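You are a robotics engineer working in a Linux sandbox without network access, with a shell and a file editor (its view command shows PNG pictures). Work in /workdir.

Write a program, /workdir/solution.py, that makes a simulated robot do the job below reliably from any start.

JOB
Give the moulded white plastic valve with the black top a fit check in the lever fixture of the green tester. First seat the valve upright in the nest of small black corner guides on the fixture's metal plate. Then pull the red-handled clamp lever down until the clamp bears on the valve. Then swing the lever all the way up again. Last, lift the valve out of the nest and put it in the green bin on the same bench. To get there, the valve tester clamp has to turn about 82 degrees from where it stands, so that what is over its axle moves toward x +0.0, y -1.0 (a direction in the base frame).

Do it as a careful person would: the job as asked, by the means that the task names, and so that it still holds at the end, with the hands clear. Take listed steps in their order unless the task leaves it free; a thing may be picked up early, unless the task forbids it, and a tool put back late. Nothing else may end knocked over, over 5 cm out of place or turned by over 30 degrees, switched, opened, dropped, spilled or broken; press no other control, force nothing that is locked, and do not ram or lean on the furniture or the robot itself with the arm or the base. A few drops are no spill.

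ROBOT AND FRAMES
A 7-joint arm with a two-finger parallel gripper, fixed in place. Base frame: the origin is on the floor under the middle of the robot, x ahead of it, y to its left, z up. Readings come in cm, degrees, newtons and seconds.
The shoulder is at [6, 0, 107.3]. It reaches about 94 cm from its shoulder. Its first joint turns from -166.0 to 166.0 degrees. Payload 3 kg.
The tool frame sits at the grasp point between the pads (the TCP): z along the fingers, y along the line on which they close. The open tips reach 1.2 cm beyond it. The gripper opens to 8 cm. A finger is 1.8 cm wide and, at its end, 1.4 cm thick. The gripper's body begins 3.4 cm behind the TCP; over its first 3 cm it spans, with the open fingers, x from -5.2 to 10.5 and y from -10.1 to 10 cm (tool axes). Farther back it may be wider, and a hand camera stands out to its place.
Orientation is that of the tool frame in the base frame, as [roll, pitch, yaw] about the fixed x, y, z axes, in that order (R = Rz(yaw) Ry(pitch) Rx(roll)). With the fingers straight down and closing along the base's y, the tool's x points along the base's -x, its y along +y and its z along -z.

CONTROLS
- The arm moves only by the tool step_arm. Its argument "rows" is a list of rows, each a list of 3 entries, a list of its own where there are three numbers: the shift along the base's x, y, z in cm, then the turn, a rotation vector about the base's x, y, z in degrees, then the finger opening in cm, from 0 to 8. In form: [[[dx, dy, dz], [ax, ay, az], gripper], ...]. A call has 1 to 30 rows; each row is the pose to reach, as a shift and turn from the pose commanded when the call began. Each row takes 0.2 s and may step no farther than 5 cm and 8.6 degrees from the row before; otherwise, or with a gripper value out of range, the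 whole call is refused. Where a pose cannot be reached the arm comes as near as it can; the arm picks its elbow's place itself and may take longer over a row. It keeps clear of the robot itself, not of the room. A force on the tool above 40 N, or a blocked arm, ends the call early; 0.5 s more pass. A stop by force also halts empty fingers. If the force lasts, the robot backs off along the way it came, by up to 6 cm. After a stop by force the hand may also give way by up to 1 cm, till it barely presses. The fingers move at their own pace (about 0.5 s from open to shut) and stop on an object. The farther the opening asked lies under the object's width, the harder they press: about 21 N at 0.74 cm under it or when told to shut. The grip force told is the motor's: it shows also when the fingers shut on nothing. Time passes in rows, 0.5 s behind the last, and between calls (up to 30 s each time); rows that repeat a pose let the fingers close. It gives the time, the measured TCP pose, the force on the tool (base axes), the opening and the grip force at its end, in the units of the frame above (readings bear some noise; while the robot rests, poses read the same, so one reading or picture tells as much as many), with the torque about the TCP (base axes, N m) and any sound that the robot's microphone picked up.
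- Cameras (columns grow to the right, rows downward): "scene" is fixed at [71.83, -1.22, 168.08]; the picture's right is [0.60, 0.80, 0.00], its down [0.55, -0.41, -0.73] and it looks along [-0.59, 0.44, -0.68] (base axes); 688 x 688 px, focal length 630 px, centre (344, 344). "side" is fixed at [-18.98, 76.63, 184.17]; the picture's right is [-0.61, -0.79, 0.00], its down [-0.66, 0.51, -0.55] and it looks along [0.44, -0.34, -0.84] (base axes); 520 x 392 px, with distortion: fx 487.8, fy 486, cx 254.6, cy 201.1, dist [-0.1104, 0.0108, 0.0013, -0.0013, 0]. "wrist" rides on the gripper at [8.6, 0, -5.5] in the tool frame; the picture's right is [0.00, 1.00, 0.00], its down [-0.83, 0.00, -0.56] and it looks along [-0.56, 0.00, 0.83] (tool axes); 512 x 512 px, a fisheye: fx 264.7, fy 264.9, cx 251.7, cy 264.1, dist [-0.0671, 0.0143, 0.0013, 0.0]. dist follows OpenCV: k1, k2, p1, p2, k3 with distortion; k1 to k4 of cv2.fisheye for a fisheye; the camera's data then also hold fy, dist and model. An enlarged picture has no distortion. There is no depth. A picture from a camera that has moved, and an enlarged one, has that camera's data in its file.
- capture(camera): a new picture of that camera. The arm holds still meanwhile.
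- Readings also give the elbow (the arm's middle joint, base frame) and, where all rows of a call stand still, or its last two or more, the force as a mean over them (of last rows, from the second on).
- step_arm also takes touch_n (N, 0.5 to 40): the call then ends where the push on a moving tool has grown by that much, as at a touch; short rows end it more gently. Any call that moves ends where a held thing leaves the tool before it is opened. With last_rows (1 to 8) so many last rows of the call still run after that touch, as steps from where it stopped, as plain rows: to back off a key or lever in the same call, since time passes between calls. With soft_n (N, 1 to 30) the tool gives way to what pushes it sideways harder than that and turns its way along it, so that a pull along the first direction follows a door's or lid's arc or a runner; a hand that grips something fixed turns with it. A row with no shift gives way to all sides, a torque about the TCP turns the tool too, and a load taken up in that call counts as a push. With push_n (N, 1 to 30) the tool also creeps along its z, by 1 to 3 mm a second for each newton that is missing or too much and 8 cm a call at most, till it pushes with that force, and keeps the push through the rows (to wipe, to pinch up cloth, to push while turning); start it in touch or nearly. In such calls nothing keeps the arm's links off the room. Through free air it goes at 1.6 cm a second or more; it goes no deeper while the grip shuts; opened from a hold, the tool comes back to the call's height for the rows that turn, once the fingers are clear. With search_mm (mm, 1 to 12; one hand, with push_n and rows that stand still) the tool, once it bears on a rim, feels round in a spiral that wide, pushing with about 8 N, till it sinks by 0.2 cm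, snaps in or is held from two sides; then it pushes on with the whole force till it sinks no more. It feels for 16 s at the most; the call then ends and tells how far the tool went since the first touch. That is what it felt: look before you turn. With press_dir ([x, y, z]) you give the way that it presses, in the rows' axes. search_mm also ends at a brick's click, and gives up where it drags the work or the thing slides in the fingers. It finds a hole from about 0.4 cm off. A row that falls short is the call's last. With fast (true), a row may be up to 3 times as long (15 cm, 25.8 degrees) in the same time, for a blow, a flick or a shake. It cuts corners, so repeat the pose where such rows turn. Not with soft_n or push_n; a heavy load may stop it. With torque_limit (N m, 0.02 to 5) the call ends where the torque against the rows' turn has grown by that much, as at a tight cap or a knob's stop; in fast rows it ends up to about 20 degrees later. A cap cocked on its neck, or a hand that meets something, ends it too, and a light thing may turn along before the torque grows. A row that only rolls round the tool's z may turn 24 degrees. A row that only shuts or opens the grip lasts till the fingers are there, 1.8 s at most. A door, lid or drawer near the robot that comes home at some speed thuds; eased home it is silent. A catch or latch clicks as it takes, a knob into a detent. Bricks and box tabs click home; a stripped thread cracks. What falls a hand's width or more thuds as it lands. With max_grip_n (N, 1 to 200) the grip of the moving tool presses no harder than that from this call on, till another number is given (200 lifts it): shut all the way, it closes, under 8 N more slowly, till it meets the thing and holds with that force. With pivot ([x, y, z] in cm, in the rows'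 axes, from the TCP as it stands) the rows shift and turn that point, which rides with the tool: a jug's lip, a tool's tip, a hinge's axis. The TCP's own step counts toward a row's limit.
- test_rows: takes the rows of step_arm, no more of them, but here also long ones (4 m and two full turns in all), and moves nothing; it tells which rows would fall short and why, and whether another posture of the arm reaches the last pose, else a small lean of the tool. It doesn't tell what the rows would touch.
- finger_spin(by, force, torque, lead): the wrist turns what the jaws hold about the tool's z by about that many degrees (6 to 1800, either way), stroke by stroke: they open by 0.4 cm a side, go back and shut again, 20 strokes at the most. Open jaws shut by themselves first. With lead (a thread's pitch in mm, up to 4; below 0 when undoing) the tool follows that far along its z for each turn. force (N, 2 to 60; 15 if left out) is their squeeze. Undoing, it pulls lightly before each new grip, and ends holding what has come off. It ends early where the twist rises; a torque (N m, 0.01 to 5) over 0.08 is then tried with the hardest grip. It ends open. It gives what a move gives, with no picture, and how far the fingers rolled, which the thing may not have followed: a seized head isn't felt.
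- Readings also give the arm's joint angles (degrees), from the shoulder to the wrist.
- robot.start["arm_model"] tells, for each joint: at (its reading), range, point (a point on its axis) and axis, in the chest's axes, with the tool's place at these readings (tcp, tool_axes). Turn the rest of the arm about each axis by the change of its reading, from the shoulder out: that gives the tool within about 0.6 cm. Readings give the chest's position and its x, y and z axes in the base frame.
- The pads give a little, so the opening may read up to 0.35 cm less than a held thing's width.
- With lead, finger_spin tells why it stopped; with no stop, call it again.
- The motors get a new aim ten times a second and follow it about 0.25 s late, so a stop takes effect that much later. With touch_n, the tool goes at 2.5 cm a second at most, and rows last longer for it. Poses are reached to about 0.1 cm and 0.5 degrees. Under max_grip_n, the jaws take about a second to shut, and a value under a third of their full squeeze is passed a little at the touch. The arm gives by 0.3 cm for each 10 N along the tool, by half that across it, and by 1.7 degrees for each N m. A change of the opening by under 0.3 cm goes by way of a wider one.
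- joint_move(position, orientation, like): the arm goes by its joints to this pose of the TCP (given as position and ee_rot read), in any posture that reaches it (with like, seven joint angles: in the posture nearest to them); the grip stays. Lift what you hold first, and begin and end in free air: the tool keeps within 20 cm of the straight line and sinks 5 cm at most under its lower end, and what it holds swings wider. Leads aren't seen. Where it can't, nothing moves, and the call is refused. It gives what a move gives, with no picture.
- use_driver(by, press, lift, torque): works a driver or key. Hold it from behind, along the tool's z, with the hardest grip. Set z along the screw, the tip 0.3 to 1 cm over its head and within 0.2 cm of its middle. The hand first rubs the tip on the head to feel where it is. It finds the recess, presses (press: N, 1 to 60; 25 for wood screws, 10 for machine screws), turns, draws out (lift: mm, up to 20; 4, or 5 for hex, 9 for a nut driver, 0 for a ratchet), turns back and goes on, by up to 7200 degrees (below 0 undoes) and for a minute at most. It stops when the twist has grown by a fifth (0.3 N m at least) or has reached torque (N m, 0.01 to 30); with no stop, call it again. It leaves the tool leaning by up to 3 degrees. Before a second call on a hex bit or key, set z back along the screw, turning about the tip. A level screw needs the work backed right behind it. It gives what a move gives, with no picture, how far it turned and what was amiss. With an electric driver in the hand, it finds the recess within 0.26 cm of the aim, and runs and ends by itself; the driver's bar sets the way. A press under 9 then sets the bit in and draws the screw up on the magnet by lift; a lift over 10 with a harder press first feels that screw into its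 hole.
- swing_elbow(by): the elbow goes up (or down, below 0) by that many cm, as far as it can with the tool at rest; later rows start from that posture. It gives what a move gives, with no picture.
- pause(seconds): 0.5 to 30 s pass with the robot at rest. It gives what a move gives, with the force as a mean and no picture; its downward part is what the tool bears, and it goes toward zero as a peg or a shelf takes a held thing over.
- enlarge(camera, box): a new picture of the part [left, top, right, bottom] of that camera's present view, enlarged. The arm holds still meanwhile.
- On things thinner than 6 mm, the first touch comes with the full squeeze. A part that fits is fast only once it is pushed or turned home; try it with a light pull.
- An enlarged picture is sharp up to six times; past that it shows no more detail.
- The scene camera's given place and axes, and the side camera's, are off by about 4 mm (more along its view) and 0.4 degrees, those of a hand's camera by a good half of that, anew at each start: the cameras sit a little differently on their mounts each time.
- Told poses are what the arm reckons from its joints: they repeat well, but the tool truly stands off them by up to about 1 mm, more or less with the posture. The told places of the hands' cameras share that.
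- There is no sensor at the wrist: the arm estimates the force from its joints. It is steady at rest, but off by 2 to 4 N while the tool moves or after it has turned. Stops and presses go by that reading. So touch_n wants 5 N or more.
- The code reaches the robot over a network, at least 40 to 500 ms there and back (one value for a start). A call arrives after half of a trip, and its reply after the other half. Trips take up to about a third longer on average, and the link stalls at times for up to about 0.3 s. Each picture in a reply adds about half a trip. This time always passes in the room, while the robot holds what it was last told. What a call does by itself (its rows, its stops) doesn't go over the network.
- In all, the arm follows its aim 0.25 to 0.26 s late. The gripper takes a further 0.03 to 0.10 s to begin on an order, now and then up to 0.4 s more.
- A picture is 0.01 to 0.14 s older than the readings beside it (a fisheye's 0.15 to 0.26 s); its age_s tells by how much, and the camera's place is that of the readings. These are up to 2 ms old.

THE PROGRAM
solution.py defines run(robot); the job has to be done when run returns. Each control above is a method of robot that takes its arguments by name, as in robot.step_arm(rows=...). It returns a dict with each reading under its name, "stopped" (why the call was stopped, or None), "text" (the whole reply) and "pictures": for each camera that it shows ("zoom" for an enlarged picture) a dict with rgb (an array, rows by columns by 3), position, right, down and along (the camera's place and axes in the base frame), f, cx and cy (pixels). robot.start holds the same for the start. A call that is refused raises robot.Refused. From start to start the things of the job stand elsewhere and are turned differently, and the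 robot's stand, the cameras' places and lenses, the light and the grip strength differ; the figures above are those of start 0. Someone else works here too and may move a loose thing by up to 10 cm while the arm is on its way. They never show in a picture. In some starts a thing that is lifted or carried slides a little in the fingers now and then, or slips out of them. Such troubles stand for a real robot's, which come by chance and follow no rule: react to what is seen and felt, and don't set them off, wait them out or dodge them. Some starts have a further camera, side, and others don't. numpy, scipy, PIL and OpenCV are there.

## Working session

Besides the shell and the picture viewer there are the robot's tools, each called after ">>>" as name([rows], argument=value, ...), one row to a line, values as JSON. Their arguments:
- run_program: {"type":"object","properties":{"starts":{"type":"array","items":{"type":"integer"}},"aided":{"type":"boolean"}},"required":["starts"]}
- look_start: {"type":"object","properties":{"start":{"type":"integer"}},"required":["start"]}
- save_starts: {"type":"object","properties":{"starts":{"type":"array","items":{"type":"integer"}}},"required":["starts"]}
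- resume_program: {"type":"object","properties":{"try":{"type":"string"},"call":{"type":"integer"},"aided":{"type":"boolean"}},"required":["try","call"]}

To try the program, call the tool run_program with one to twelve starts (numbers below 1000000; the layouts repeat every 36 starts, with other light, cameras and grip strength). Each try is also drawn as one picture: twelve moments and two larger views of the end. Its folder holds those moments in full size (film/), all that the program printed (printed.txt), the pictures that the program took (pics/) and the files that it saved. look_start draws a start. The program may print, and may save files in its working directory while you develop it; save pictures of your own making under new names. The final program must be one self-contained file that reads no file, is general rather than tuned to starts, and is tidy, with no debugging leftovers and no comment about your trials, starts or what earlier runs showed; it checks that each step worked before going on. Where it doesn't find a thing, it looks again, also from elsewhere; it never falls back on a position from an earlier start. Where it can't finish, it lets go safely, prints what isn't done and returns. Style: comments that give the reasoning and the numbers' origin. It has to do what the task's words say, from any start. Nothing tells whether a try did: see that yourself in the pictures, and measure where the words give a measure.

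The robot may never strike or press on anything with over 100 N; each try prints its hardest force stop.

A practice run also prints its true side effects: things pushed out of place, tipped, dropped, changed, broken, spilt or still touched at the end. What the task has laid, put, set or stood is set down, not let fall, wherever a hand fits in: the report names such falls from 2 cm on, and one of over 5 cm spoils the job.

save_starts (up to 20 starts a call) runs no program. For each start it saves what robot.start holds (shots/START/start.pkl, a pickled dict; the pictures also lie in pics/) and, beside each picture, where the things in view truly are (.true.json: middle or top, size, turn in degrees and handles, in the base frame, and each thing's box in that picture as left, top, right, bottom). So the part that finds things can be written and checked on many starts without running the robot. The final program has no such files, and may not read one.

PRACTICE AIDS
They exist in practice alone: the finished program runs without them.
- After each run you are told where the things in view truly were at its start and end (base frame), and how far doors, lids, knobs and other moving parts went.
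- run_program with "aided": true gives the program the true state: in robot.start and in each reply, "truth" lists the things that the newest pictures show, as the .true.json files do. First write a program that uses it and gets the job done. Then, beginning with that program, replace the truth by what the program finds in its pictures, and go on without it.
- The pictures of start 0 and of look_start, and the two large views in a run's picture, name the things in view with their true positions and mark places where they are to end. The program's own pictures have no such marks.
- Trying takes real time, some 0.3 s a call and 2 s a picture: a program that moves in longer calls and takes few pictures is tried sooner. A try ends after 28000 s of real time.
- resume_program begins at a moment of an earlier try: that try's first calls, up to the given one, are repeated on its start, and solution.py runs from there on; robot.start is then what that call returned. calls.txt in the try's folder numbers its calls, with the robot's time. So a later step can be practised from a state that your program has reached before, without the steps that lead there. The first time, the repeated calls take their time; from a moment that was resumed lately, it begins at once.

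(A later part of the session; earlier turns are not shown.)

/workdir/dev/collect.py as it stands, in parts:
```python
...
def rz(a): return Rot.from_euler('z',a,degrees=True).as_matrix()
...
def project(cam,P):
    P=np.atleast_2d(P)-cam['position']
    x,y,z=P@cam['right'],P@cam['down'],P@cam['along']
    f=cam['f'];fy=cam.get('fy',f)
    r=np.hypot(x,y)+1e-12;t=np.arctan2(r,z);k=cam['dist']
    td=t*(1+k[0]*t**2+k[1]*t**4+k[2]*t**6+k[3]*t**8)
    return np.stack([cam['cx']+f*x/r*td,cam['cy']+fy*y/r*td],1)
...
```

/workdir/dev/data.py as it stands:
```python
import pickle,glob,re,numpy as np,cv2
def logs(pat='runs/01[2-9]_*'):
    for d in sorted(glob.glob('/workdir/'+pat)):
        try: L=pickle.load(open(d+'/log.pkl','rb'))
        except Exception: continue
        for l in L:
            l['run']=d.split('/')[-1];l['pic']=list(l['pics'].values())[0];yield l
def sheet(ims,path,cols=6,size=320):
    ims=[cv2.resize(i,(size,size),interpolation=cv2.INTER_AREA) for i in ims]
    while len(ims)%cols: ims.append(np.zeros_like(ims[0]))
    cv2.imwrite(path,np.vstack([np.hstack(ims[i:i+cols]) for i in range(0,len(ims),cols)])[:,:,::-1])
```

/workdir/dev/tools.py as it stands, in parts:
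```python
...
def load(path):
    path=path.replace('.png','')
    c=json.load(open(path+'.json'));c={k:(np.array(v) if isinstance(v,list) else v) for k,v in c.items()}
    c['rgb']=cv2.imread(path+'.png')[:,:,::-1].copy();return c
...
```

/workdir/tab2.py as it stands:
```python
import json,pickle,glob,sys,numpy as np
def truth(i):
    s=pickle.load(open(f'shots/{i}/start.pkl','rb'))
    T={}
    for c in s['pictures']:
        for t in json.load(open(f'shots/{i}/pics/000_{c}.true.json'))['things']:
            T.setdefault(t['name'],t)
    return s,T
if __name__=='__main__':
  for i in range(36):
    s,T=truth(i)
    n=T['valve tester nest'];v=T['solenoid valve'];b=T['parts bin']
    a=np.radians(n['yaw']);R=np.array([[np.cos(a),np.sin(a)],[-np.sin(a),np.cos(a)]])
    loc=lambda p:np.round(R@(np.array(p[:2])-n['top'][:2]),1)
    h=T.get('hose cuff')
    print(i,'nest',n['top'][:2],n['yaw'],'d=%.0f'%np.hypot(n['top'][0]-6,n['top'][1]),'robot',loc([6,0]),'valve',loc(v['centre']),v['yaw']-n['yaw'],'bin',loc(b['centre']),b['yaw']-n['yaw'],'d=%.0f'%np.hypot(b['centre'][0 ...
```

View /workdir/pics/m.png

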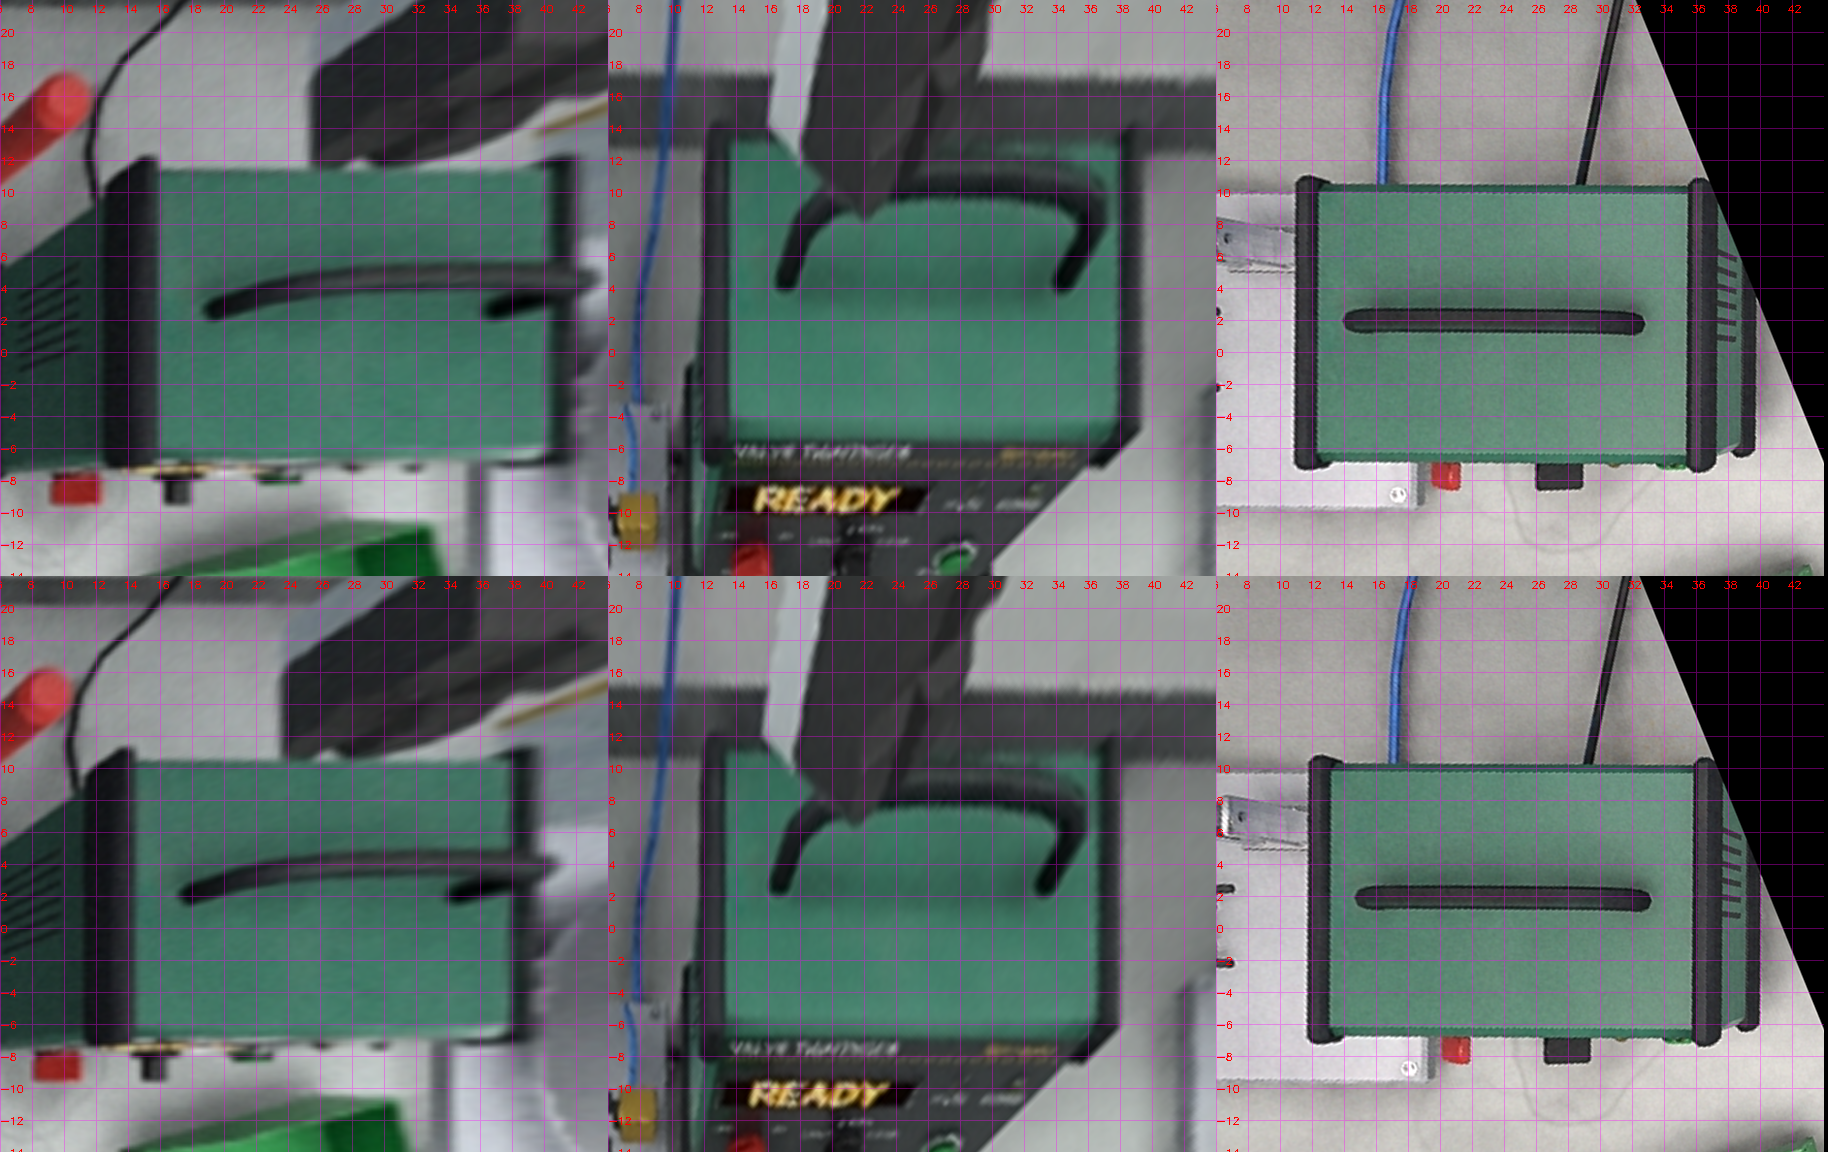

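```bash
cd /workdir; cat > dev/t7.py <<'E'
import sys; sys.path.insert(0,'dev'); sys.path.insert(0,'.')
from tools import *
from tab2 import truth
from data import logs
import collections
def chroma(rgb):
    x=np.log(cv2.GaussianBlur(rgb.astype(np.float32),(0,0),1.0)+8)
    lum=x.mean(2);y=(x[...,0]+x[...,1])/2-x[...,2];g=x[...,1]-x[...,0]
    m=(lum>np.log(70))&(lum<np.log(250))&(abs(y)<.3)&(abs(g)<.25)
    return np.dstack([lum-np.median(lum[m]),y-np.median(y[m]),g-np.median(g[m])])
S=collections.defaultdict(list)
def samp(name,cam,C,P):
    P=np.atleast_2d(P);ok=(P-cam['position'])@cam['along']>3
    u=project(cam,P[ok]).astype(int);h,w=C.shape[:2];u=u[(u[:,0]>=0)&(u[:,0]<w)&(u[:,1]>=0)&(u[:,1]<h)]
    S[name]+=list(C[u[:,1],u[:,0]])
for i in range(100):
    s,T=truth(i);n=T['valve tester nest'];F=rz(n['yaw']);N=np.array(n['top'])
    for c,cam in s['pictures'].items():
        cam={k:(np.array(v) if isinstance(v,list) else v) for k,v in cam.items()}
        C=chroma(cam['rgb'])
        samp('red',cam,C,N+np.array([[0,6.2,23],[0,6,26]])@F.T)
        samp('brass',cam,C,N+np.array([[-8.2,0,2.5],[8.2,0,2.5]])@F.T)
        samp('teal',cam,C,N+np.array([[18,-3,18],[30,-3,18],[18,8,18],[30,8,18]])@F.T)
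        b=[t for t in json.load(open(f'shots/{i}/pics/000_{c}.true.json'))['things'] if t['name']=='parts bin' and t['centre'][2]<100]
        if b: samp('bin',cam,C,np.array(b[0]['centre'])+np.array([[x,y,-1] for x in(-5,0,5) for y in(-6,0,7)])@rz(b[0]['yaw']).T)
        if 'hose cuff' in T: samp('cuff',cam,C,np.array(T['hose cuff']['centre'])+[[0,0,0],[0,0,-1]])
for l in logs():
    if l['tag'] in('pregrasp','seated','binvalve','overvalve'):
        t=l['T']['solenoid valve'];cam={k:(np.array(v) if isinstance(v,list) else v) for k,v in l['pic'].items()};C=chroma(cam['rgb']);V=rz(t['yaw']);v=np.array(t['centre'])-[0,0,3.3]
        samp('coil top',cam,C,v+np.array([[x,y,6.1] for x in(-1,1) for y in(-.9,.9)])@V.T)
        samp('cream '+l['tag'],cam,C,v+np.array([[x,0,1.4] for x in(-3.6,-3,3,3.6)])@V.T)
    if l['tag']=='nest':
        n=l['T']['valve tester nest'];F=rz(n['yaw']);N=np.array(n['top']);cam={k:(np.array(v) if isinstance(v,list) else v) for k,v in l['pic'].items()};C=chroma(cam['rgb'])
        samp('guide',cam,C,N+np.array([[x,y,.3] for x in(-5.3,-4.3,4.3,5.3) for y in(-2.85,2.85)])@F.T)
        samp('plate',cam,C,N+np.array([[x,y,0] for x in(-3,0,3) for y in(-4,0,2.85)])@F.T)
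np.set_printoptions(precision=2,suppress=True)
for k,v in S.items():
    v=np.array(v);print(k,len(v));
    for j,nm in enumerate('LYG'): print('   ',nm,np.percentile(v[:,j],[2,10,25,50,75,90,98]))
import matplotlib;matplotlib.use('Agg');import matplotlib.pyplot as P
P.figure(figsize=(11,9))
for k,v in S.items(): v=np.array(v);P.plot(v[:,2],v[:,1],'.',ms=3,label=k)
P.legend();P.grid();P.xlabel('g');P.ylabel('y');P.savefig('pics/m.png')
E
python dev/t7.py
```

```text
red 560
    L [-1.44 -1.22 -1.02 -0.89 -0.75 -0.61 -0.05]
    Y [-0.01  0.36  0.53  0.62  0.68  0.71  0.75]
    G [-1.24 -1.2  -1.17 -1.1  -0.99 -0.69  0.01]
brass 600
    L [-1.65 -1.2  -0.85 -0.59 -0.36 -0.11  0.16]
    Y [-0.11  0.02  0.66  0.82  0.86  0.88  0.93]
    G [-0.23 -0.22 -0.21 -0.19 -0.12 -0.01  0.47]
teal 1168
    L [-1.25 -0.86 -0.67 -0.53 -0.42 -0.32 -0.11]
    Y [-0.14 -0.11 -0.1  -0.08 -0.06 -0.04  0.01]
    G [-0.    0.14  0.34  0.42  0.48  0.53  0.58]
bin 2700
    L [-1.8  -1.3  -0.99 -0.71 -0.52 -0.35 -0.21]
    Y [0.04 0.1  0.11 0.13 0.14 0.16 0.18]
    G [0.38 0.53 0.65 0.8  0.93 1.11 1.44]
cuff 204
    L [-1.99 -1.4  -0.97 -0.7  -0.54 -0.45 -0.34]
    Y [-0.72 -0.69 -0.67 -0.63 -0.5  -0.09 -0.04]
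    G [0.01 0.03 0.27 0.42 0.46 0.48 0.51]
coil top 144
    L [-1.4  -1.28 -1.06 -0.9  -0.73 -0.62 -0.45]
    Y [-0.08 -0.07 -0.05 -0.04 -0.02 -0.01  0.01]
    G [-0.03 -0.02 -0.    0.01  0.02  0.03  0.04]
cream overvalve 32
    L [-1.02 -0.86 -0.05  0.1   0.19  0.38  0.57]
    Y [-0.07 -0.03  0.07  0.07  0.08  0.09  0.09]
    G [-0.04 -0.03 -0.03 -0.02 -0.01  0.    0.03]
guide 64
    L [-1.41 -1.29 -1.14 -1.   -0.91 -0.81 -0.73]
    Y [-0.05 -0.04 -0.03 -0.01  0.    0.02  0.03]
    G [-0.04 -0.02 -0.01  0.    0.01  0.02  0.03]
plate 72
    L [-0.24 -0.16 -0.09  0.    0.09  0.16  0.2 ]
    Y [-0.03 -0.02 -0.02 -0.01 -0.01 -0.    0.  ]
    G [-0.01 -0.01 -0.    0.01  0.01  0.01  0.02]
cream pregrasp 64
    L [-0.43 -0.28 -0.14 -0.06  0.04  0.13  0.21]
    Y [0.07 0.07 0.08 0.09 0.13 0.14 0.14]
    G [-0.05 -0.04 -0.04 -0.03 -0.03 -0.02 -0.02]
cream seated 24
    L [-0.39 -0.29 -0.21 -0.08 -0.01  0.02  0.05]
    Y [0.11 0.12 0.12 0.13 0.13 0.14 0.14]
    G [-0.05 -0.04 -0.04 -0.04 -0.04 -0.03 -0.03]
cream binvalve 24
    L [-0.39 -0.23 -0.16 -0.06  0.03  0.06  0.15]
    Y [0.07 0.08 0.08 0.09 0.09 0.11 0.11]
    G [-0.05 -0.04 -0.03 -0.03 -0.02 -0.01  0.  ]Traceback (most recent call last):
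  File "/workdir/dev/t7.py", line 40, in <module>
    import matplotlib;matplotlib.use('Agg');import matplotlib.pyplot as P
    ^^^^^^^^^^^^^^^^^
ModuleNotFoundError: No module named 'matplotlib'
```

```bash
cd /workdir; cat > dev/p1.py <<'E'
import itertools

import cv2
import numpy as np
from scipy.spatial.transform import Rotation

# ---------------------------------------------------------------- poses
# A pose is a 4 x 4 matrix; lengths are cm and angles degrees throughout.


def shift(x=0.0, y=0.0, z=0.0):
    pose = np.eye(4)
    pose[:3, 3] = x, y, z
    return pose


def turn(axis, angle):
    pose = np.eye(4)
    pose[:3, :3] = Rotation.from_euler(axis, angle, degrees=True).as_matrix()
    return pose


def apply(pose, points):
    """Points (N x 3) moved by one pose, or by each of many."""
    return points @ np.swapaxes(pose[..., :3, :3], -1, -2) + pose[..., None, :3, 3]


def between(a, b):
    """The shift and the rotation vector, in base axes, that lead from pose a to pose b."""
    return b[:3, 3] - a[:3, 3], Rotation.from_matrix(b[:3, :3] @ a[:3, :3].T).as_rotvec(degrees=True)


def moved(pose, by, rotation=(0, 0, 0)):
    """The pose shifted, and turned about its own origin, in base axes (one, or many at once)."""
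    out = pose.copy()
    out[..., :3, 3] += by
    out[..., :3, :3] = Rotation.from_rotvec(rotation, degrees=True).as_matrix() @ pose[..., :3, :3]
    return out


# ---------------------------------------------------------------- shapes
COLOURS = {
    # name:   brightness     yellowness      greenness      softness of the two tints
    "red":   ((-3.0, 1.0), (0.10, 2.00), (-3.0, -0.55), 0.15),
    "brass": ((-2.0, 1.0), (0.40, 2.00), (-0.45, 0.10), 0.15),
    "teal":  ((-1.6, 0.5), (-0.22, 0.02), (0.18, 0.90), 0.04),
    "green": ((-3.0, 1.0), (0.015, 0.60), (0.12, 3.00), 0.03),
    "blue":  ((-3.0, 0.0), (-2.0, -0.30), (0.10, 0.90), 0.15),
    "black": ((-4.0, -0.45), (-0.18, 0.10), (-0.15, 0.12), 0.06),
    "cream": ((-0.75, 1.0), (0.035, 0.22), (-0.12, 0.05), 0.025),
}


def patches(colour, points, normals, area):
    """Rows of a surface model: a point, its normal times the area it stands for, and a colour's number."""
    normals = np.broadcast_to(normals, points.shape) * area
    return np.c_[points, normals, np.full(len(points), list(COLOURS).index(colour))]


def spread(low, high, step):
    count = max(1, round((high - low) / step))
    return low + (np.arange(count) + 0.5) * (high - low) / count


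def block(colour, x, y, z, step, weight=1.0):
    spans, faces = [sorted(x), sorted(y), sorted(z)], []
    for axis, side in itertools.product(range(3), range(2)):
        ticks = [[s[side]] if i == axis else spread(*s, step) for i, s in enumerate(spans)]
        points = np.array(list(itertools.product(*ticks)))
        area = np.prod([s[1] - s[0] for i, s in enumerate(spans) if i != axis])
        faces.append(patches(colour, points, np.eye(3)[axis] * (2 * side - 1), weight * area / len(points)))
    return np.vstack(faces)


def rod(colour, pose, radius, z, step, weight=1.0):
    """A round bar along the z axis of the pose, with both its ends."""
    ring = lambda r: np.array([[np.cos(a), np.sin(a), 0] for a in spread(0, 2 * np.pi, step / r)])
    side = np.vstack([ring(radius) * radius + [0, 0, h] for h in spread(*z, step)])
    disc = np.vstack([ring(r) * r for r in spread(0, radius, step)])
    rows = [patches(colour, side, side * [1, 1, 0] / radius, 2 * np.pi * radius * (z[1] - z[0]) / len(side))]
    rows += [patches(colour, disc + [0, 0, h], [0, 0, way], np.pi * radius ** 2 / len(disc))
             for h, way in zip(z, (-1, 1))]
    rows = np.vstack(rows)
    return np.c_[apply(pose, rows[:, :3]), weight * rows[:, 3:6] @ pose[:3, :3].T, rows[:, 6]]


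def inside(points, box):
    low, high = np.transpose(box)
    return np.all((points >= low) & (points <= high), axis=-1)


class Shape:
    def __init__(self, parts, solids=(), blank=()):
        rows = np.vstack(parts).astype(np.float32)
        for box in blank:
            rows = rows[~inside(rows[:, :3], box)]
        self.points, self.normals, self.colours = rows[:, :3], rows[:, 3:6], rows[:, 6]
        # A shade smaller than their faces, so that a solid does not hide its own front.
        self.solids = [np.float32(np.transpose(box) + [[0.03], [-0.03]]) for box in solids]


BENCH_Z = 85.0
PLATE = 2.0

BODY = (-1.93, 1.93), (-1.63, 1.63), (-3.3, -0.7)
COIL = (-1.55, 1.55), (-1.45, 1.45), (-0.65, 2.8)
VALVE = Shape([block("cream", *BODY, 0.45), block("black", *COIL, 0.45)]
              + [rod("cream", shift(z=-1.9) @ turn("y", 90 * side), 0.7, (1.93, 4.2), 0.4) for side in (-1, 1)]
              + [block("brass", (0.4 * side, 0.8 * side), (1.5, 2.35), (1.05, 1.15), 0.4) for side in (-1, 1)],
              solids=[BODY, COIL],
              blank=[((-1.2, 1.2), (-2, -1), (0.45, 1.7)), ((-0.55, 0.55), (-0.55, 0.55), (2.5, 3)),
                     ((-1.55, 1.55), (-1.45, 1.45), (-0.8, -0.6))])

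PIVOT = shift(0, 7.5, 8.8)
LEVER_UP = 85.0
HANDLE = [rod("red", turn("x", 90), 1.08, (12.0, 20.3), 1.0)]


def lever(angle):
    return PIVOT @ turn("x", -angle)


BLOCKS = [((6.5, 9.9), (-1.6, 1.6), (0, 3.3)), ((-9.9, -6.5), (-1.6, 1.6), (0, 3.3))]
TESTER = Shape([rod("red", lever(LEVER_UP) @ turn("x", 90), 1.08, (12.0, 20.3), 1.4)]
               + [block("brass", *box, 1.2) for box in BLOCKS]
               + [block("teal", (13.3, 35.7), (-6.5, 10.3), (17.9, 18), 2.5, weight=0.2)])
GUIDES = [(np.multiply(x, sx), np.multiply(y, sy), (0, 0.4)) for sx in (-1, 1) for sy in (-1, 1)
          for x, y in (((5.0, 5.7), (1.1, 3.2)), ((3.6, 5.0), (2.5, 3.2)))]
NEST = Shape([block("black", *box, 0.2) for box in GUIDES] + [block("brass", *box, 0.5, weight=0.3) for box in BLOCKS],
             solids=BLOCKS, blank=[((-6, 6), (-4, 4), (-1, 0.01))])
CUFF = Shape([rod("blue", np.eye(4), 2.2, (0, 5.5), 0.7)])


def bin_shape():
    box = block("green", (-7, 7), (-10, 10), (0, 6), 0.8)
    rim = np.interp(box[:, 1], (-10, -5), (2.7, 6))
    top = box[:, 5] > 0
    box[top, 2] = rim[top]
    box[top & (rim < 6), 4] = -box[top & (rim < 6), 5] * 3.3 / 5
    return Shape([box[box[:, 2] <= rim]], blank=[((-6, 6), (-11, -9.9), (0.3, 2.4))])


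BIN = bin_shape()


# ---------------------------------------------------------------- pictures
class View:
    def __init__(self, picture, tint=None):
        self.lens = picture
        self.position = np.array(picture["position"], float)
        self.axes = np.array([picture[k] for k in ("right", "down", "along")], float)
        red, green, blue = cv2.split(np.log(cv2.GaussianBlur(picture["rgb"].astype(np.float32), (0, 0), 1.0) + 8))
        self.tones = np.dstack([(red + green + blue) / 3, (red + green) / 2 - blue, green - red])
        grey = inside(self.tones, (np.log((70, 255)), (-0.3, 0.3), (-0.25, 0.25)))
        neutral = np.median(self.tones[grey] if grey.any() else self.tones.reshape(-1, 3), axis=0)
        if tint is not None:
            neutral[1:] = tint
        tones = self.tones - neutral
        self.height, self.width = red.shape
        self.valid = np.ones(red.shape, np.float32)
        if picture.get("model") == "fisheye":
            v, u = np.indices(red.shape)
            self.valid[np.hypot(u - picture["cx"], v - picture["cy"]) > 1.0 * picture["f"]] = 0
        self.evidence = {}
        for name, (*box, soft) in COLOURS.items():
            low, high = np.float32(np.transpose(box))
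            depth = np.minimum(tones - low, high - tones) / np.float32([0.15, soft, soft])
            self.evidence[name] = np.clip(depth.min(axis=2), -1, 1) * self.valid
        self.stack = np.vstack(list(self.evidence.values()))

    def project(self, points):
        lens = self.lens
        x, y, z = np.moveaxis((points - self.position.astype(points.dtype)) @ self.axes.T.astype(points.dtype), -1, 0)
        k = lens.get("dist")
        if lens.get("model") == "fisheye":
            r = np.hypot(x, y) + 1e-6
            t = np.arctan2(r, z)
            scale = t * (1 + t * t * (k[0] + t * t * (k[1] + t * t * k[2]))) / r
        else:
            z = np.maximum(z, 1e-3)
            scale = 1 / z
            if k is not None:
                r2 = np.minimum((x * x + y * y) / (z * z), 1.5)
                scale = scale * (1 + r2 * (k[0] + r2 * k[1]))
        return lens["cx"] + lens["f"] * scale * x - 0.5, lens["cy"] + lens.get("fy", lens["f"]) * scale * y - 0.5

    def read(self, image, points, layer=0):
        u, v = self.project(points)
        off = (v < 0) | (v > self.height - 1)
        u, v = np.float32(np.where(off, -9, np.clip(u, -9, 9999))), np.float32(np.where(off, 0, v) + layer * self.height)
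        return cv2.remap(image, u, v, cv2.INTER_LINEAR)


def agreement(shape, views, poses):
    poses = np.float32(poses)
    world = apply(poses, shape.points)
    score, size = 0, 1e-9
    for view in views:
        eye = np.einsum("kji,kj->ki", poses[:, :3, :3], np.float32(view.position) - poses[:, :3, 3])
        sight = [eye[:, i, None] - shape.points[:, i] for i in range(3)]
        solid_angle = (np.maximum(sum(s * n for s, n in zip(sight, shape.normals.T)), 0)
                       / sum(s * s for s in sight) ** 1.5)
        for low, high in shape.solids:
            enter, leave = 0, 1
            for i in range(3):
                a, b = ((side[i] - shape.points[:, i]) / (sight[i] + 1e-9) for side in (low, high))
                enter, leave = np.maximum(enter, np.minimum(a, b)), np.minimum(leave, np.maximum(a, b))
            solid_angle *= enter >= leave
        score = score + (solid_angle * view.read(view.stack, world, shape.colours)).sum(axis=1)
        size = size + solid_angle.sum(axis=1)
    return score, score / size


def fit(shape, views, guesses, slack, swivel, settle=None, axes=np.eye(3), keep=24, rounds=16):
    random = np.random.default_rng(0)
    settle = settle or (lambda poses: poses)
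    poses = settle(np.array(guesses))
    scores = np.concatenate([agreement(shape, views, poses[i:i + 1000])[0] for i in range(0, len(poses), 1000)])
    for i, scale in enumerate(np.geomspace(1, 0.03, rounds)):
        poses = poses[np.argsort(-scores)[:max(2, round(keep * 0.8 ** i))]]
        tries = max(40, 240 // len(poses))
        noise = random.normal(size=(len(poses), tries, 6)) * np.r_[slack, swivel] * scale
        noise[:, 0] = 0
        noise = noise.reshape(-1, 6)
        family = settle(moved(np.repeat(poses, tries, axis=0), noise[:, :3] @ axes.T, noise[:, 3:] @ axes.T))
        marks = agreement(shape, views, family)[0].reshape(len(poses), tries)
        poses, scores = family[np.arange(len(poses)) * tries + marks.argmax(axis=1)], marks.max(axis=1)
    best = poses[scores.argmax()]
    return best, agreement(shape, views, best[None])[1][0]


def find_tester(views):
    guesses = [shift(x, y, BENCH_Z + PLATE) @ turn("z", yaw)
               for x in range(-84, 100, 6) for y in range(-90, 91, 6) if 40 < np.hypot(x - 6, y) < 90
               for yaw in range(0, 360, 30) if abs((np.degrees(np.arctan2(y, x - 6)) - 90 - yaw + 180) % 360 - 180) < 80]
    return fit(TESTER, views, guesses, (4, 4, 0), (0, 0, 12), keep=60)
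E
cat > dev/e1.py <<'E'
import sys,time; sys.path.insert(0,'dev'); sys.path.insert(0,'.')
from p1 import *
from tab2 import truth
print(len(TESTER.points),len(VALVE.points),len(NEST.points),len(BIN.points))
cams=sys.argv[1].split(',');E=[]
for i in range(int(sys.argv[2]),int(sys.argv[3])):
    s,T=truth(i);n=T['valve tester nest'];G=shift(*n['top'])@turn('z',n['yaw'])
    t=time.time();V=[View(s['pictures'][c]) for c in cams];P,q=find_tester(V);d,r=between(G,P);E.append((np.linalg.norm(d),abs(r[2]),q))
    if E[-1][0]>1.5 or abs(r[2])>3 or q<.35: print(i,d.round(1),r[2].round(1),'q %.2f true q %.2f'%(q,agreement(TESTER,V,G[None])[1][0]),'%.1fs'%(time.time()-t),flush=True)
print(np.percentile(E,[0,10,50,90,100],axis=0).round(2),time.time()-t)
E
export OMP_NUM_THREADS=1 OPENBLAS_NUM_THREADS=1; (python dev/e1.py scene,wrist 0 100 > /tmp/a.txt & python dev/e1.py scene,wrist,side 0 100 > /tmp/b.txt; wait); cat /tmp/a.txt /tmp/b.txt
```

```text
300 699 1204 1440
0 [ -38. -152.    0.] 90.0 q 0.00 true q 0.03 2.0s
1 [-44.6   9.3   0. ] 94.5 q 0.11 true q 0.38 1.8s
3 [ -51. -123.    0.] 180.0 q 0.00 true q 0.73 1.4s
4 [-85.3   7.6   0. ] 70.4 q 0.00 true q 0.49 1.4s
5 [ -91. -104.    0.] -30.0 q 0.00 true q 0.23 1.5s
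6 [-45.6   8.8   0. ] 98.2 q 0.16 true q 0.34 1.5s
7 [-80.7 -48.1   0. ] 102.4 q 0.00 true q 0.47 1.3s
8 [12.2 27.4  0. ] -73.3 q 0.11 true q 0.59 1.4s
9 [-93.  62.   0.] 180.0 q 0.00 true q 0.64 1.8s
10 [-43.5   9.4   0. ] 79.3 q 0.05 true q 0.00 1.4s
11 [-47.3   8.4   0. ] 123.7 q 0.16 true q 0.24 1.3s
12 [-51.1   5.2   0. ] 145.9 q 0.16 true q 0.41 1.4s
14 [-62. -87.   0.] 150.0 q 0.00 true q 0.47 1.7s
17 [ -62. -123.    0.] -150.0 q 0.00 true q 0.42 1.7s
18 [  21.7 -140.7    0. ] 151.7 q 0.00 true q 0.65 1.5s
19 [-45.2   8.5   0. ] 98.9 q 0.15 true q 0.19 1.6s
20 [19.7 27.7  0. ] -89.8 q 0.18 true q 0.59 1.8s
21 [ -37. -111.    0.] 90.0 q 0.00 true q 0.38 1.6s
22 [0.4 0.2 0. ] -3.6 q 0.57 true q 0.44 1.4s
23 [-0.1  0.5  0. ] -3.4 q 0.54 true q 0.49 1.4s
24 [-0.3  0.   0. ] -3.8 q 0.56 true q 0.54 1.3s
25 [-57. -87.   0.] 180.0 q 0.00 true q 0.07 1.3s
26 [24.6 28.6  0. ] -88.5 q 0.19 true q 0.27 1.4s
29 [-73.8 -50.3   0. ] 112.9 q 0.00 true q 0.53 1.4s
30 [-93.  80.   0.] 90.0 q 0.00 true q 0.53 1.4s
31 [ -62. -140.    0.] 90.0 q 0.00 true q 0.11 1.5s
38 [-84.   26.7   0. ] 35.1 q 0.00 true q 0.31 1.4s
40 [ -74.2 -104.9    0. ] -105.0 q 0.00 true q 0.58 1.4s
41 [-127.   16.    0.] 90.0 q 0.00 true q 0.28 1.3s
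42 [-45.9   7.7   0. ] 112.5 q 0.11 true q 0.36 1.6s
43 [-90.  -53.6   0. ] 81.7 q 0.00 true q 0.13 1.4s
44 [-61.1 -67.7   0. ] 53.1 q 0.00 true q 0.59 1.4s
47 [ -26. -128.    0.] -120.0 q 0.00 true q 0.11 1.3s
48 [-57. -81.   0.] 180.0 q 0.00 true q 0.60 1.3s
49 [ -39. -147.    0.] 120.0 q 0.00 true q 0.15 1.4s
50 [ -32. -105.    0.] 150.0 q 0.00 true q 0.29 1.3s
53 [   4. -135.    0.] -90.0 q 0.00 true q 0.32 1.3s
54 [-45.3   8.6   0. ] 108.5 q 0.10 true q 0.56 1.3s
55 [-44.    8.5   0. ] 97.4 q 0.10 true q 0.40 1.3s
56 [ 5.4 17.8  0. ] -44.7 q 0.07 true q 0.58 1.3s
57 [-45.1   9.4   0. ] 95.4 q 0.13 true q 0.20 1.3s
58 [-50.5   2.8   0. ] 167.3 q 0.17 true q 0.28 1.2s
59 [ -80.6 -118.7    0. ] -105.0 q 0.00 true q 0.53 1.2s
63 [-36.7  25.9   0. ] 86.9 q 0.06 true q 0.44 1.2s
65 [-71.4 -43.6   0. ] 62.5 q 0.04 true q 0.26 1.2s
66 [-99.  68.   0.] -150.0 q 0.00 true q 0.51 1.2s
67 [-64.1 -34.7   0. ] 36.7 q 0.00 true q 0.49 1.2s
69 [-32.4  54.7   0. ] -50.4 q 0.02 true q 0.29 1.2s
70 [-63. -99.   0.] 150.0 q 0.00 true q 0.09 1.3s
71 [-49.8   6.4   0. ] 132.0 q 0.16 true q 0.08 1.2s
72 [-50.8   5.9   0. ] 146.7 q 0.13 true q 0.14 1.2s
73 [  -8. -111.    0.] 150.0 q 0.00 true q 0.35 1.3s
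74 [-76.7 -73.5   0. ] 135.0 q 0.00 true q 0.31 1.3s
75 [-50.8   5.6   0. ] 150.0 q 0.15 true q 0.08 1.3s
76 [-98.2  45.1   0. ] 135.0 q 0.00 true q 0.49 1.2s
77 [-97. -74.   0.] -60.0 q 0.00 true q 0.56 1.3s
78 [ -62. -105.    0.] 150.0 q 0.00 true q 0.61 1.3s
79 [ -33. -105.    0.] 180.0 q 0.00 true q -0.19 1.3s
80 [   5. -141.    0.] -120.0 q 0.00 true q 0.48 1.3s
81 [-99.  -4.   0.] -150.0 q 0.00 true q 0.36 1.4s
82 [-59.2 -56.8   0. ] 97.4 q 0.00 true q 0.48 1.3s
83 [-61.2 -61.9   0. ] 89.9 q 0.00 true q 0.64 1.5s
84 [ -57. -111.    0.] -150.0 q 0.00 true q 0.66 1.5s
85 [ -27. -135.    0.] 180.0 q 0.00 true q 0.50 1.3s
86 [ -50. -117.    0.] 120.0 q 0.00 true q 0.20 1.3s
88 [-0.3  0.1  0. ] -3.1 q 0.62 true q 0.58 1.2s
89 [  -2. -123.    0.] 180.0 q 0.00 true q 0.52 1.4s
90 [ 1.3 19.6  0. ] -46.9 q 0.20 true q 0.51 1.2s
91 [-0.   0.4  0. ] -3.7 q 0.62 true q 0.57 1.2s
92 [  34.5 -129.1    0. ] -146.5 q 0.00 true q 0.67 1.2s
93 [-42.8   8.6   0. ] 93.0 q 0.07 true q 0.38 1.2s
94 [ -67. -135.    0.] -150.0 q 0.00 true q 0.39 1.3s
95 [ -32.5 -142.7    0. ] -135.0 q 0.00 true q 0.32 1.2s
96 [ -26. -146.    0.] 150.0 q 0.00 true q 0.16 1.2s
97 [  39.1 -135.9    0. ] -150.8 q 0.01 true q 0.63 1.3s
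99 [-83.8   7.5   0. ] 83.1 q 0.01 true q 0.47 1.2s
[[4.0000e-02 0.0000e+00 0.0000e+00]
 [3.5000e-01 1.4000e+00 0.0000e+00]
 [5.7470e+01 9.0000e+01 5.0000e-02]
 [1.3848e+02 1.5008e+02 6.2000e-01]
 [1.5668e+02 1.8000e+02 8.0000e-01]] 1.1992874145507812
300 699 1204 1440
0 [ -68. -110.    0.] 60.0 q 0.00 true q 0.24 3.1s
1 [-44.5   9.4   0. ] 95.5 q 0.07 true q 0.38 2.2s
3 [  21. -141.    0.] -120.0 q 0.00 true q 0.71 2.0s
4 [ -98.2 -104.9    0. ] -105.0 q 0.00 true q 0.51 2.1s
5 [-91.  52.   0.] 180.0 q 0.00 true q 0.30 2.0s
6 [-45.1   8.7   0. ] 101.6 q 0.08 true q 0.39 1.9s
7 [   3. -117.    0.] -120.0 q 0.00 true q 0.49 1.9s
8 [  -1. -135.    0.] 180.0 q 0.00 true q 0.59 1.8s
9 [-105.  -52.    0.] -120.0 q 0.00 true q 0.60 2.0s
10 [ -26. -134.    0.] -150.0 q 0.00 true q 0.15 2.0s
11 [-47.8   7.9   0. ] 128.1 q 0.10 true q 0.28 1.9s
12 [-50.2   5.4   0. ] 143.1 q 0.11 true q 0.50 1.8s
14 [  10. -141.    0.] -90.0 q 0.00 true q 0.47 1.9s
17 [ -62. -117.    0.] 150.0 q 0.00 true q 0.44 2.2s
18 [  21.7 -140.7    0. ] 151.7 q 0.00 true q 0.64 2.1s
19 [-45.3   8.4   0. ] 98.8 q 0.12 true q 0.20 1.8s
20 [10.3 24.   0. ] -62.6 q 0.09 true q 0.57 2.1s
21 [ -67. -117.    0.] 150.0 q 0.00 true q 0.49 1.9s
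22 [0.  0.2 0. ] -3.4 q 0.53 true q 0.45 1.9s
24 [-0.4 -0.   0. ] -3.0 q 0.54 true q 0.54 2.1s
25 [ -39. -141.    0.] 180.0 q 0.00 true q 0.18 2.5s
26 [ 5.  17.2  0. ] -39.7 q 0.07 true q 0.29 2.4s
29 [ -62. -104.    0.] 150.0 q 0.00 true q 0.52 2.1s
30 [-141.   14.    0.] 180.0 q 0.00 true q 0.51 1.8s
31 [   4. -140.    0.] -150.0 q 0.00 true q 0.15 1.8s
33 [-112.7  -41.3    0. ] -165.0 q 0.00 true q 0.49 1.8s
34 [-61.4 -70.1   0. ] 143.4 q 0.00 true q 0.42 1.9s
35 [ -57. -105.    0.] -150.0 q 0.00 true q 0.57 1.8s
38 [ -82.7 -109.5    0. ] -165.0 q 0.00 true q 0.31 1.8s
40 [-80.2 -86.9   0. ] 135.0 q 0.00 true q 0.57 1.9s
42 [ -14. -129.    0.] 180.0 q 0.00 true q 0.39 1.7s
43 [-90.  -53.6   0. ] 81.7 q 0.00 true q 0.26 1.7s
44 [ -13. -147.    0.] -150.0 q 0.00 true q 0.60 1.7s
47 [   9.6 -153.4    0. ] -121.4 q 0.00 true q 0.30 1.7s
48 [   9. -141.    0.] -90.0 q 0.00 true q 0.46 1.7s
49 [   9. -147.    0.] -150.0 q 0.00 true q 0.24 1.8s
50 [ -74. -123.    0.] 90.0 q 0.00 true q 0.37 1.7s
53 [ -50. -105.    0.] 90.0 q 0.00 true q 0.44 1.7s
54 [-45.3   8.6   0. ] 108.5 q 0.05 true q 0.53 1.7s
55 [-44.    8.5   0. ] 97.4 q 0.05 true q 0.46 1.7s
56 [13.7 24.8  0. ] -69.2 q 0.06 true q 0.56 1.8s
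57 [-45.1   9.4   0. ] 95.4 q 0.09 true q 0.31 1.7s
58 [  17. -141.    0.] -150.0 q 0.00 true q 0.33 2.0s
59 [-86.6 -76.7   0. ] -165.0 q 0.00 true q 0.52 2.0s
63 [-113.8  -72.4    0. ] -165.0 q 0.00 true q 0.43 1.6s
65 [  -2. -152.    0.] -120.0 q 0.00 true q 0.30 1.7s
66 [-117.   80.    0.] -150.0 q 0.00 true q 0.52 1.7s
67 [  10. -152.    0.] -150.0 q 0.00 true q 0.49 1.7s
69 [ -76.7 -107.3    0. ] -135.0 q 0.00 true q 0.35 1.7s
70 [   3. -141.    0.] -150.0 q 0.00 true q 0.14 1.6s
71 [  -9. -147.    0.] -150.0 q 0.00 true q 0.14 1.7s
72 [ -14. -146.    0.] 150.0 q 0.00 true q 0.16 1.7s
73 [ -14. -117.    0.] -150.0 q 0.00 true q 0.35 1.6s
74 [-82.7 -85.5   0. ] 165.0 q 0.00 true q 0.38 1.5s
75 [-50.8   5.6   0. ] 150.0 q 0.09 true q 0.23 1.5s
76 [-92.2 -56.9   0. ] -135.0 q 0.00 true q 0.52 1.5s
78 [ -56. -135.    0.] 180.0 q 0.00 true q 0.60 1.6s
79 [ -63. -123.    0.] 180.0 q 0.00 true q -0.05 1.6s
80 [ -31. -141.    0.] -120.0 q 0.00 true q 0.49 1.5s
81 [-111.   62.    0.] 150.0 q 0.00 true q 0.38 1.6s
82 [   4. -140.    0.] -90.0 q 0.00 true q 0.50 1.5s
83 [  30.8 -137.7    0. ] 177.6 q 0.00 true q 0.66 1.5s
84 [ -33. -135.    0.] -120.0 q 0.00 true q 0.65 1.6s
85 [ -69. -123.    0.] 120.0 q 0.00 true q 0.52 1.5s
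86 [  -7.8 -152.2    0. ] -131.0 q 0.01 true q 0.33 1.6s
87 [17.7 28.3  0. ] -85.4 q 0.20 true q 0.54 1.6s
88 [-0.3  0.1  0. ] -3.1 q 0.62 true q 0.58 1.5s
89 [ -68. -129.    0.] 90.0 q 0.00 true q 0.53 1.5s
91 [-0.1  0.3  0. ] -3.6 q 0.61 true q 0.59 1.5s
92 [  32.9 -125.5    0. ] -175.6 q 0.00 true q 0.65 1.5s
93 [-42.8   8.6   0. ] 93.0 q 0.05 true q 0.47 1.5s
94 [ -49. -141.    0.] 90.0 q 0.00 true q 0.44 1.5s
95 [ -80.5 -136.7    0. ] -105.0 q 0.00 true q 0.36 1.6s
96 [  17.  -149.8    0. ] 170.7 q 0.00 true q 0.32 1.6s
97 [  38.8 -135.6    0. ] -153.3 q 0.00 true q 0.62 1.6s
99 [-119.8  -66.4    0. ] -135.0 q 0.00 true q 0.50 1.7s
[[1.5000e-01 1.8000e-01 0.0000e+00]
 [3.4000e-01 1.1200e+00 0.0000e+00]
 [1.1750e+02 1.1423e+02 0.0000e+00]
 [1.4673e+02 1.6557e+02 5.9000e-01]
 [1.5864e+02 1.8000e+02 7.7000e-01]] 1.7064392566680908
```

```bash
cd /workdir; python - <<'E'
s=open('dev/p1.py').read()
s=s.replace("def __init__(self, parts, solids=(), blank=()):","def __init__(self, parts, solids=(), blank=(), penalty=1.0):")
s=s.replace("        # A shade smaller","        self.penalty = penalty\n        # A shade smaller")
s=s.replace("""        score = score + (solid_angle * view.read(view.stack, world, shape.colours)).sum(axis=1)""","""        evidence = np.maximum(view.read(view.stack, world, shape.colours), -shape.penalty)
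        score = score + (solid_angle * evidence).sum(axis=1)""")
s=s.replace("2.5, weight=0.2)])","2.5, weight=0.2)], penalty=0)")
open('dev/p1.py','w').write(s)
E
export OMP_NUM_THREADS=1 OPENBLAS_NUM_THREADS=1; (python dev/e1.py scene,wrist 0 100 > /tmp/a.txt & python dev/e1.py scene,wrist,side 0 100 > /tmp/b.txt; wait); tail -25 /tmp/a.txt; tail -15 /tmp/b.txt
```

```text
33 [0.1 0.2 0. ] -3.3 q 0.76 true q 0.69 1.3s
36 [-0.2 -1.6  0. ] -0.9 q 0.54 true q 0.49 1.3s
37 [0.3 0.2 0. ] -4.5 q 0.64 true q 0.61 1.3s
46 [ 0.  -0.2  0. ] -3.4 q 0.67 true q 0.65 1.3s
48 [-0.5 -0.   0. ] -3.0 q 0.77 true q 0.75 1.3s
49 [-0.1  0.1  0. ] -3.8 q 0.53 true q 0.47 1.3s
55 [0.1 0.2 0. ] -3.0 q 0.72 true q 0.66 1.9s
56 [0.2 0.6 0. ] -3.7 q 0.70 true q 0.68 1.8s
58 [0.2 0.1 0. ] -3.0 q 0.63 true q 0.54 1.6s
60 [ 0.1 -0.5  0. ] -3.3 q 0.68 true q 0.65 1.9s
63 [-0.4  1.   0. ] -3.6 q 0.75 true q 0.70 2.0s
69 [-1.2 -1.4  0. ] -3.2 q 0.60 true q 0.59 1.6s
77 [-0.1  0.3  0. ] -3.5 q 0.76 true q 0.74 1.8s
78 [-0.3  0.1  0. ] -3.0 q 0.77 true q 0.74 1.9s
81 [0.3 0.6 0. ] -3.3 q 0.71 true q 0.62 1.7s
87 [-0.9  0.1  0. ] -3.8 q 0.70 true q 0.65 2.2s
90 [0.2 0.7 0. ] -4.7 q 0.63 true q 0.60 1.9s
92 [-0.2  0.1  0. ] -3.3 q 0.83 true q 0.79 2.2s
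97 [-0.7 -0.   0. ] -3.2 q 0.85 true q 0.78 2.1s
98 [-0.4 -0.   0. ] -3.5 q 0.64 true q 0.60 2.1s
[[0.09 0.07 0.44]
 [0.18 0.47 0.54]
 [0.47 2.13 0.69]
 [0.92 3.5  0.82]
 [1.84 4.66 0.87]] 1.708899736404419
33 [0.1 0.2 0. ] -3.4 q 0.75 true q 0.70 1.9s
36 [-0.2 -1.6  0. ] -0.7 q 0.56 true q 0.53 1.8s
38 [ 0.3 -0.2  0. ] -3.1 q 0.67 true q 0.57 2.6s
61 [-0.1  0.1  0. ] -3.1 q 0.69 true q 0.69 2.5s
63 [-0.4  0.9  0. ] -3.4 q 0.73 true q 0.69 2.8s
78 [-0.3  0.1  0. ] -3.0 q 0.77 true q 0.74 2.7s
81 [0.3 0.6 0. ] -3.3 q 0.71 true q 0.63 2.3s
90 [ 0.1 -0.4  0. ] -3.9 q 0.62 true q 0.62 2.5s
97 [-0.7 -0.   0. ] -3.1 q 0.83 true q 0.78 2.5s
98 [-0.4 -0.1  0. ] -3.3 q 0.66 true q 0.63 2.5s
[[0.05 0.   0.46]
 [0.16 0.17 0.57]
 [0.41 1.68 0.7 ]
 [0.85 3.27 0.81]
 [1.61 4.37 0.86]] 2.753009557723999
```

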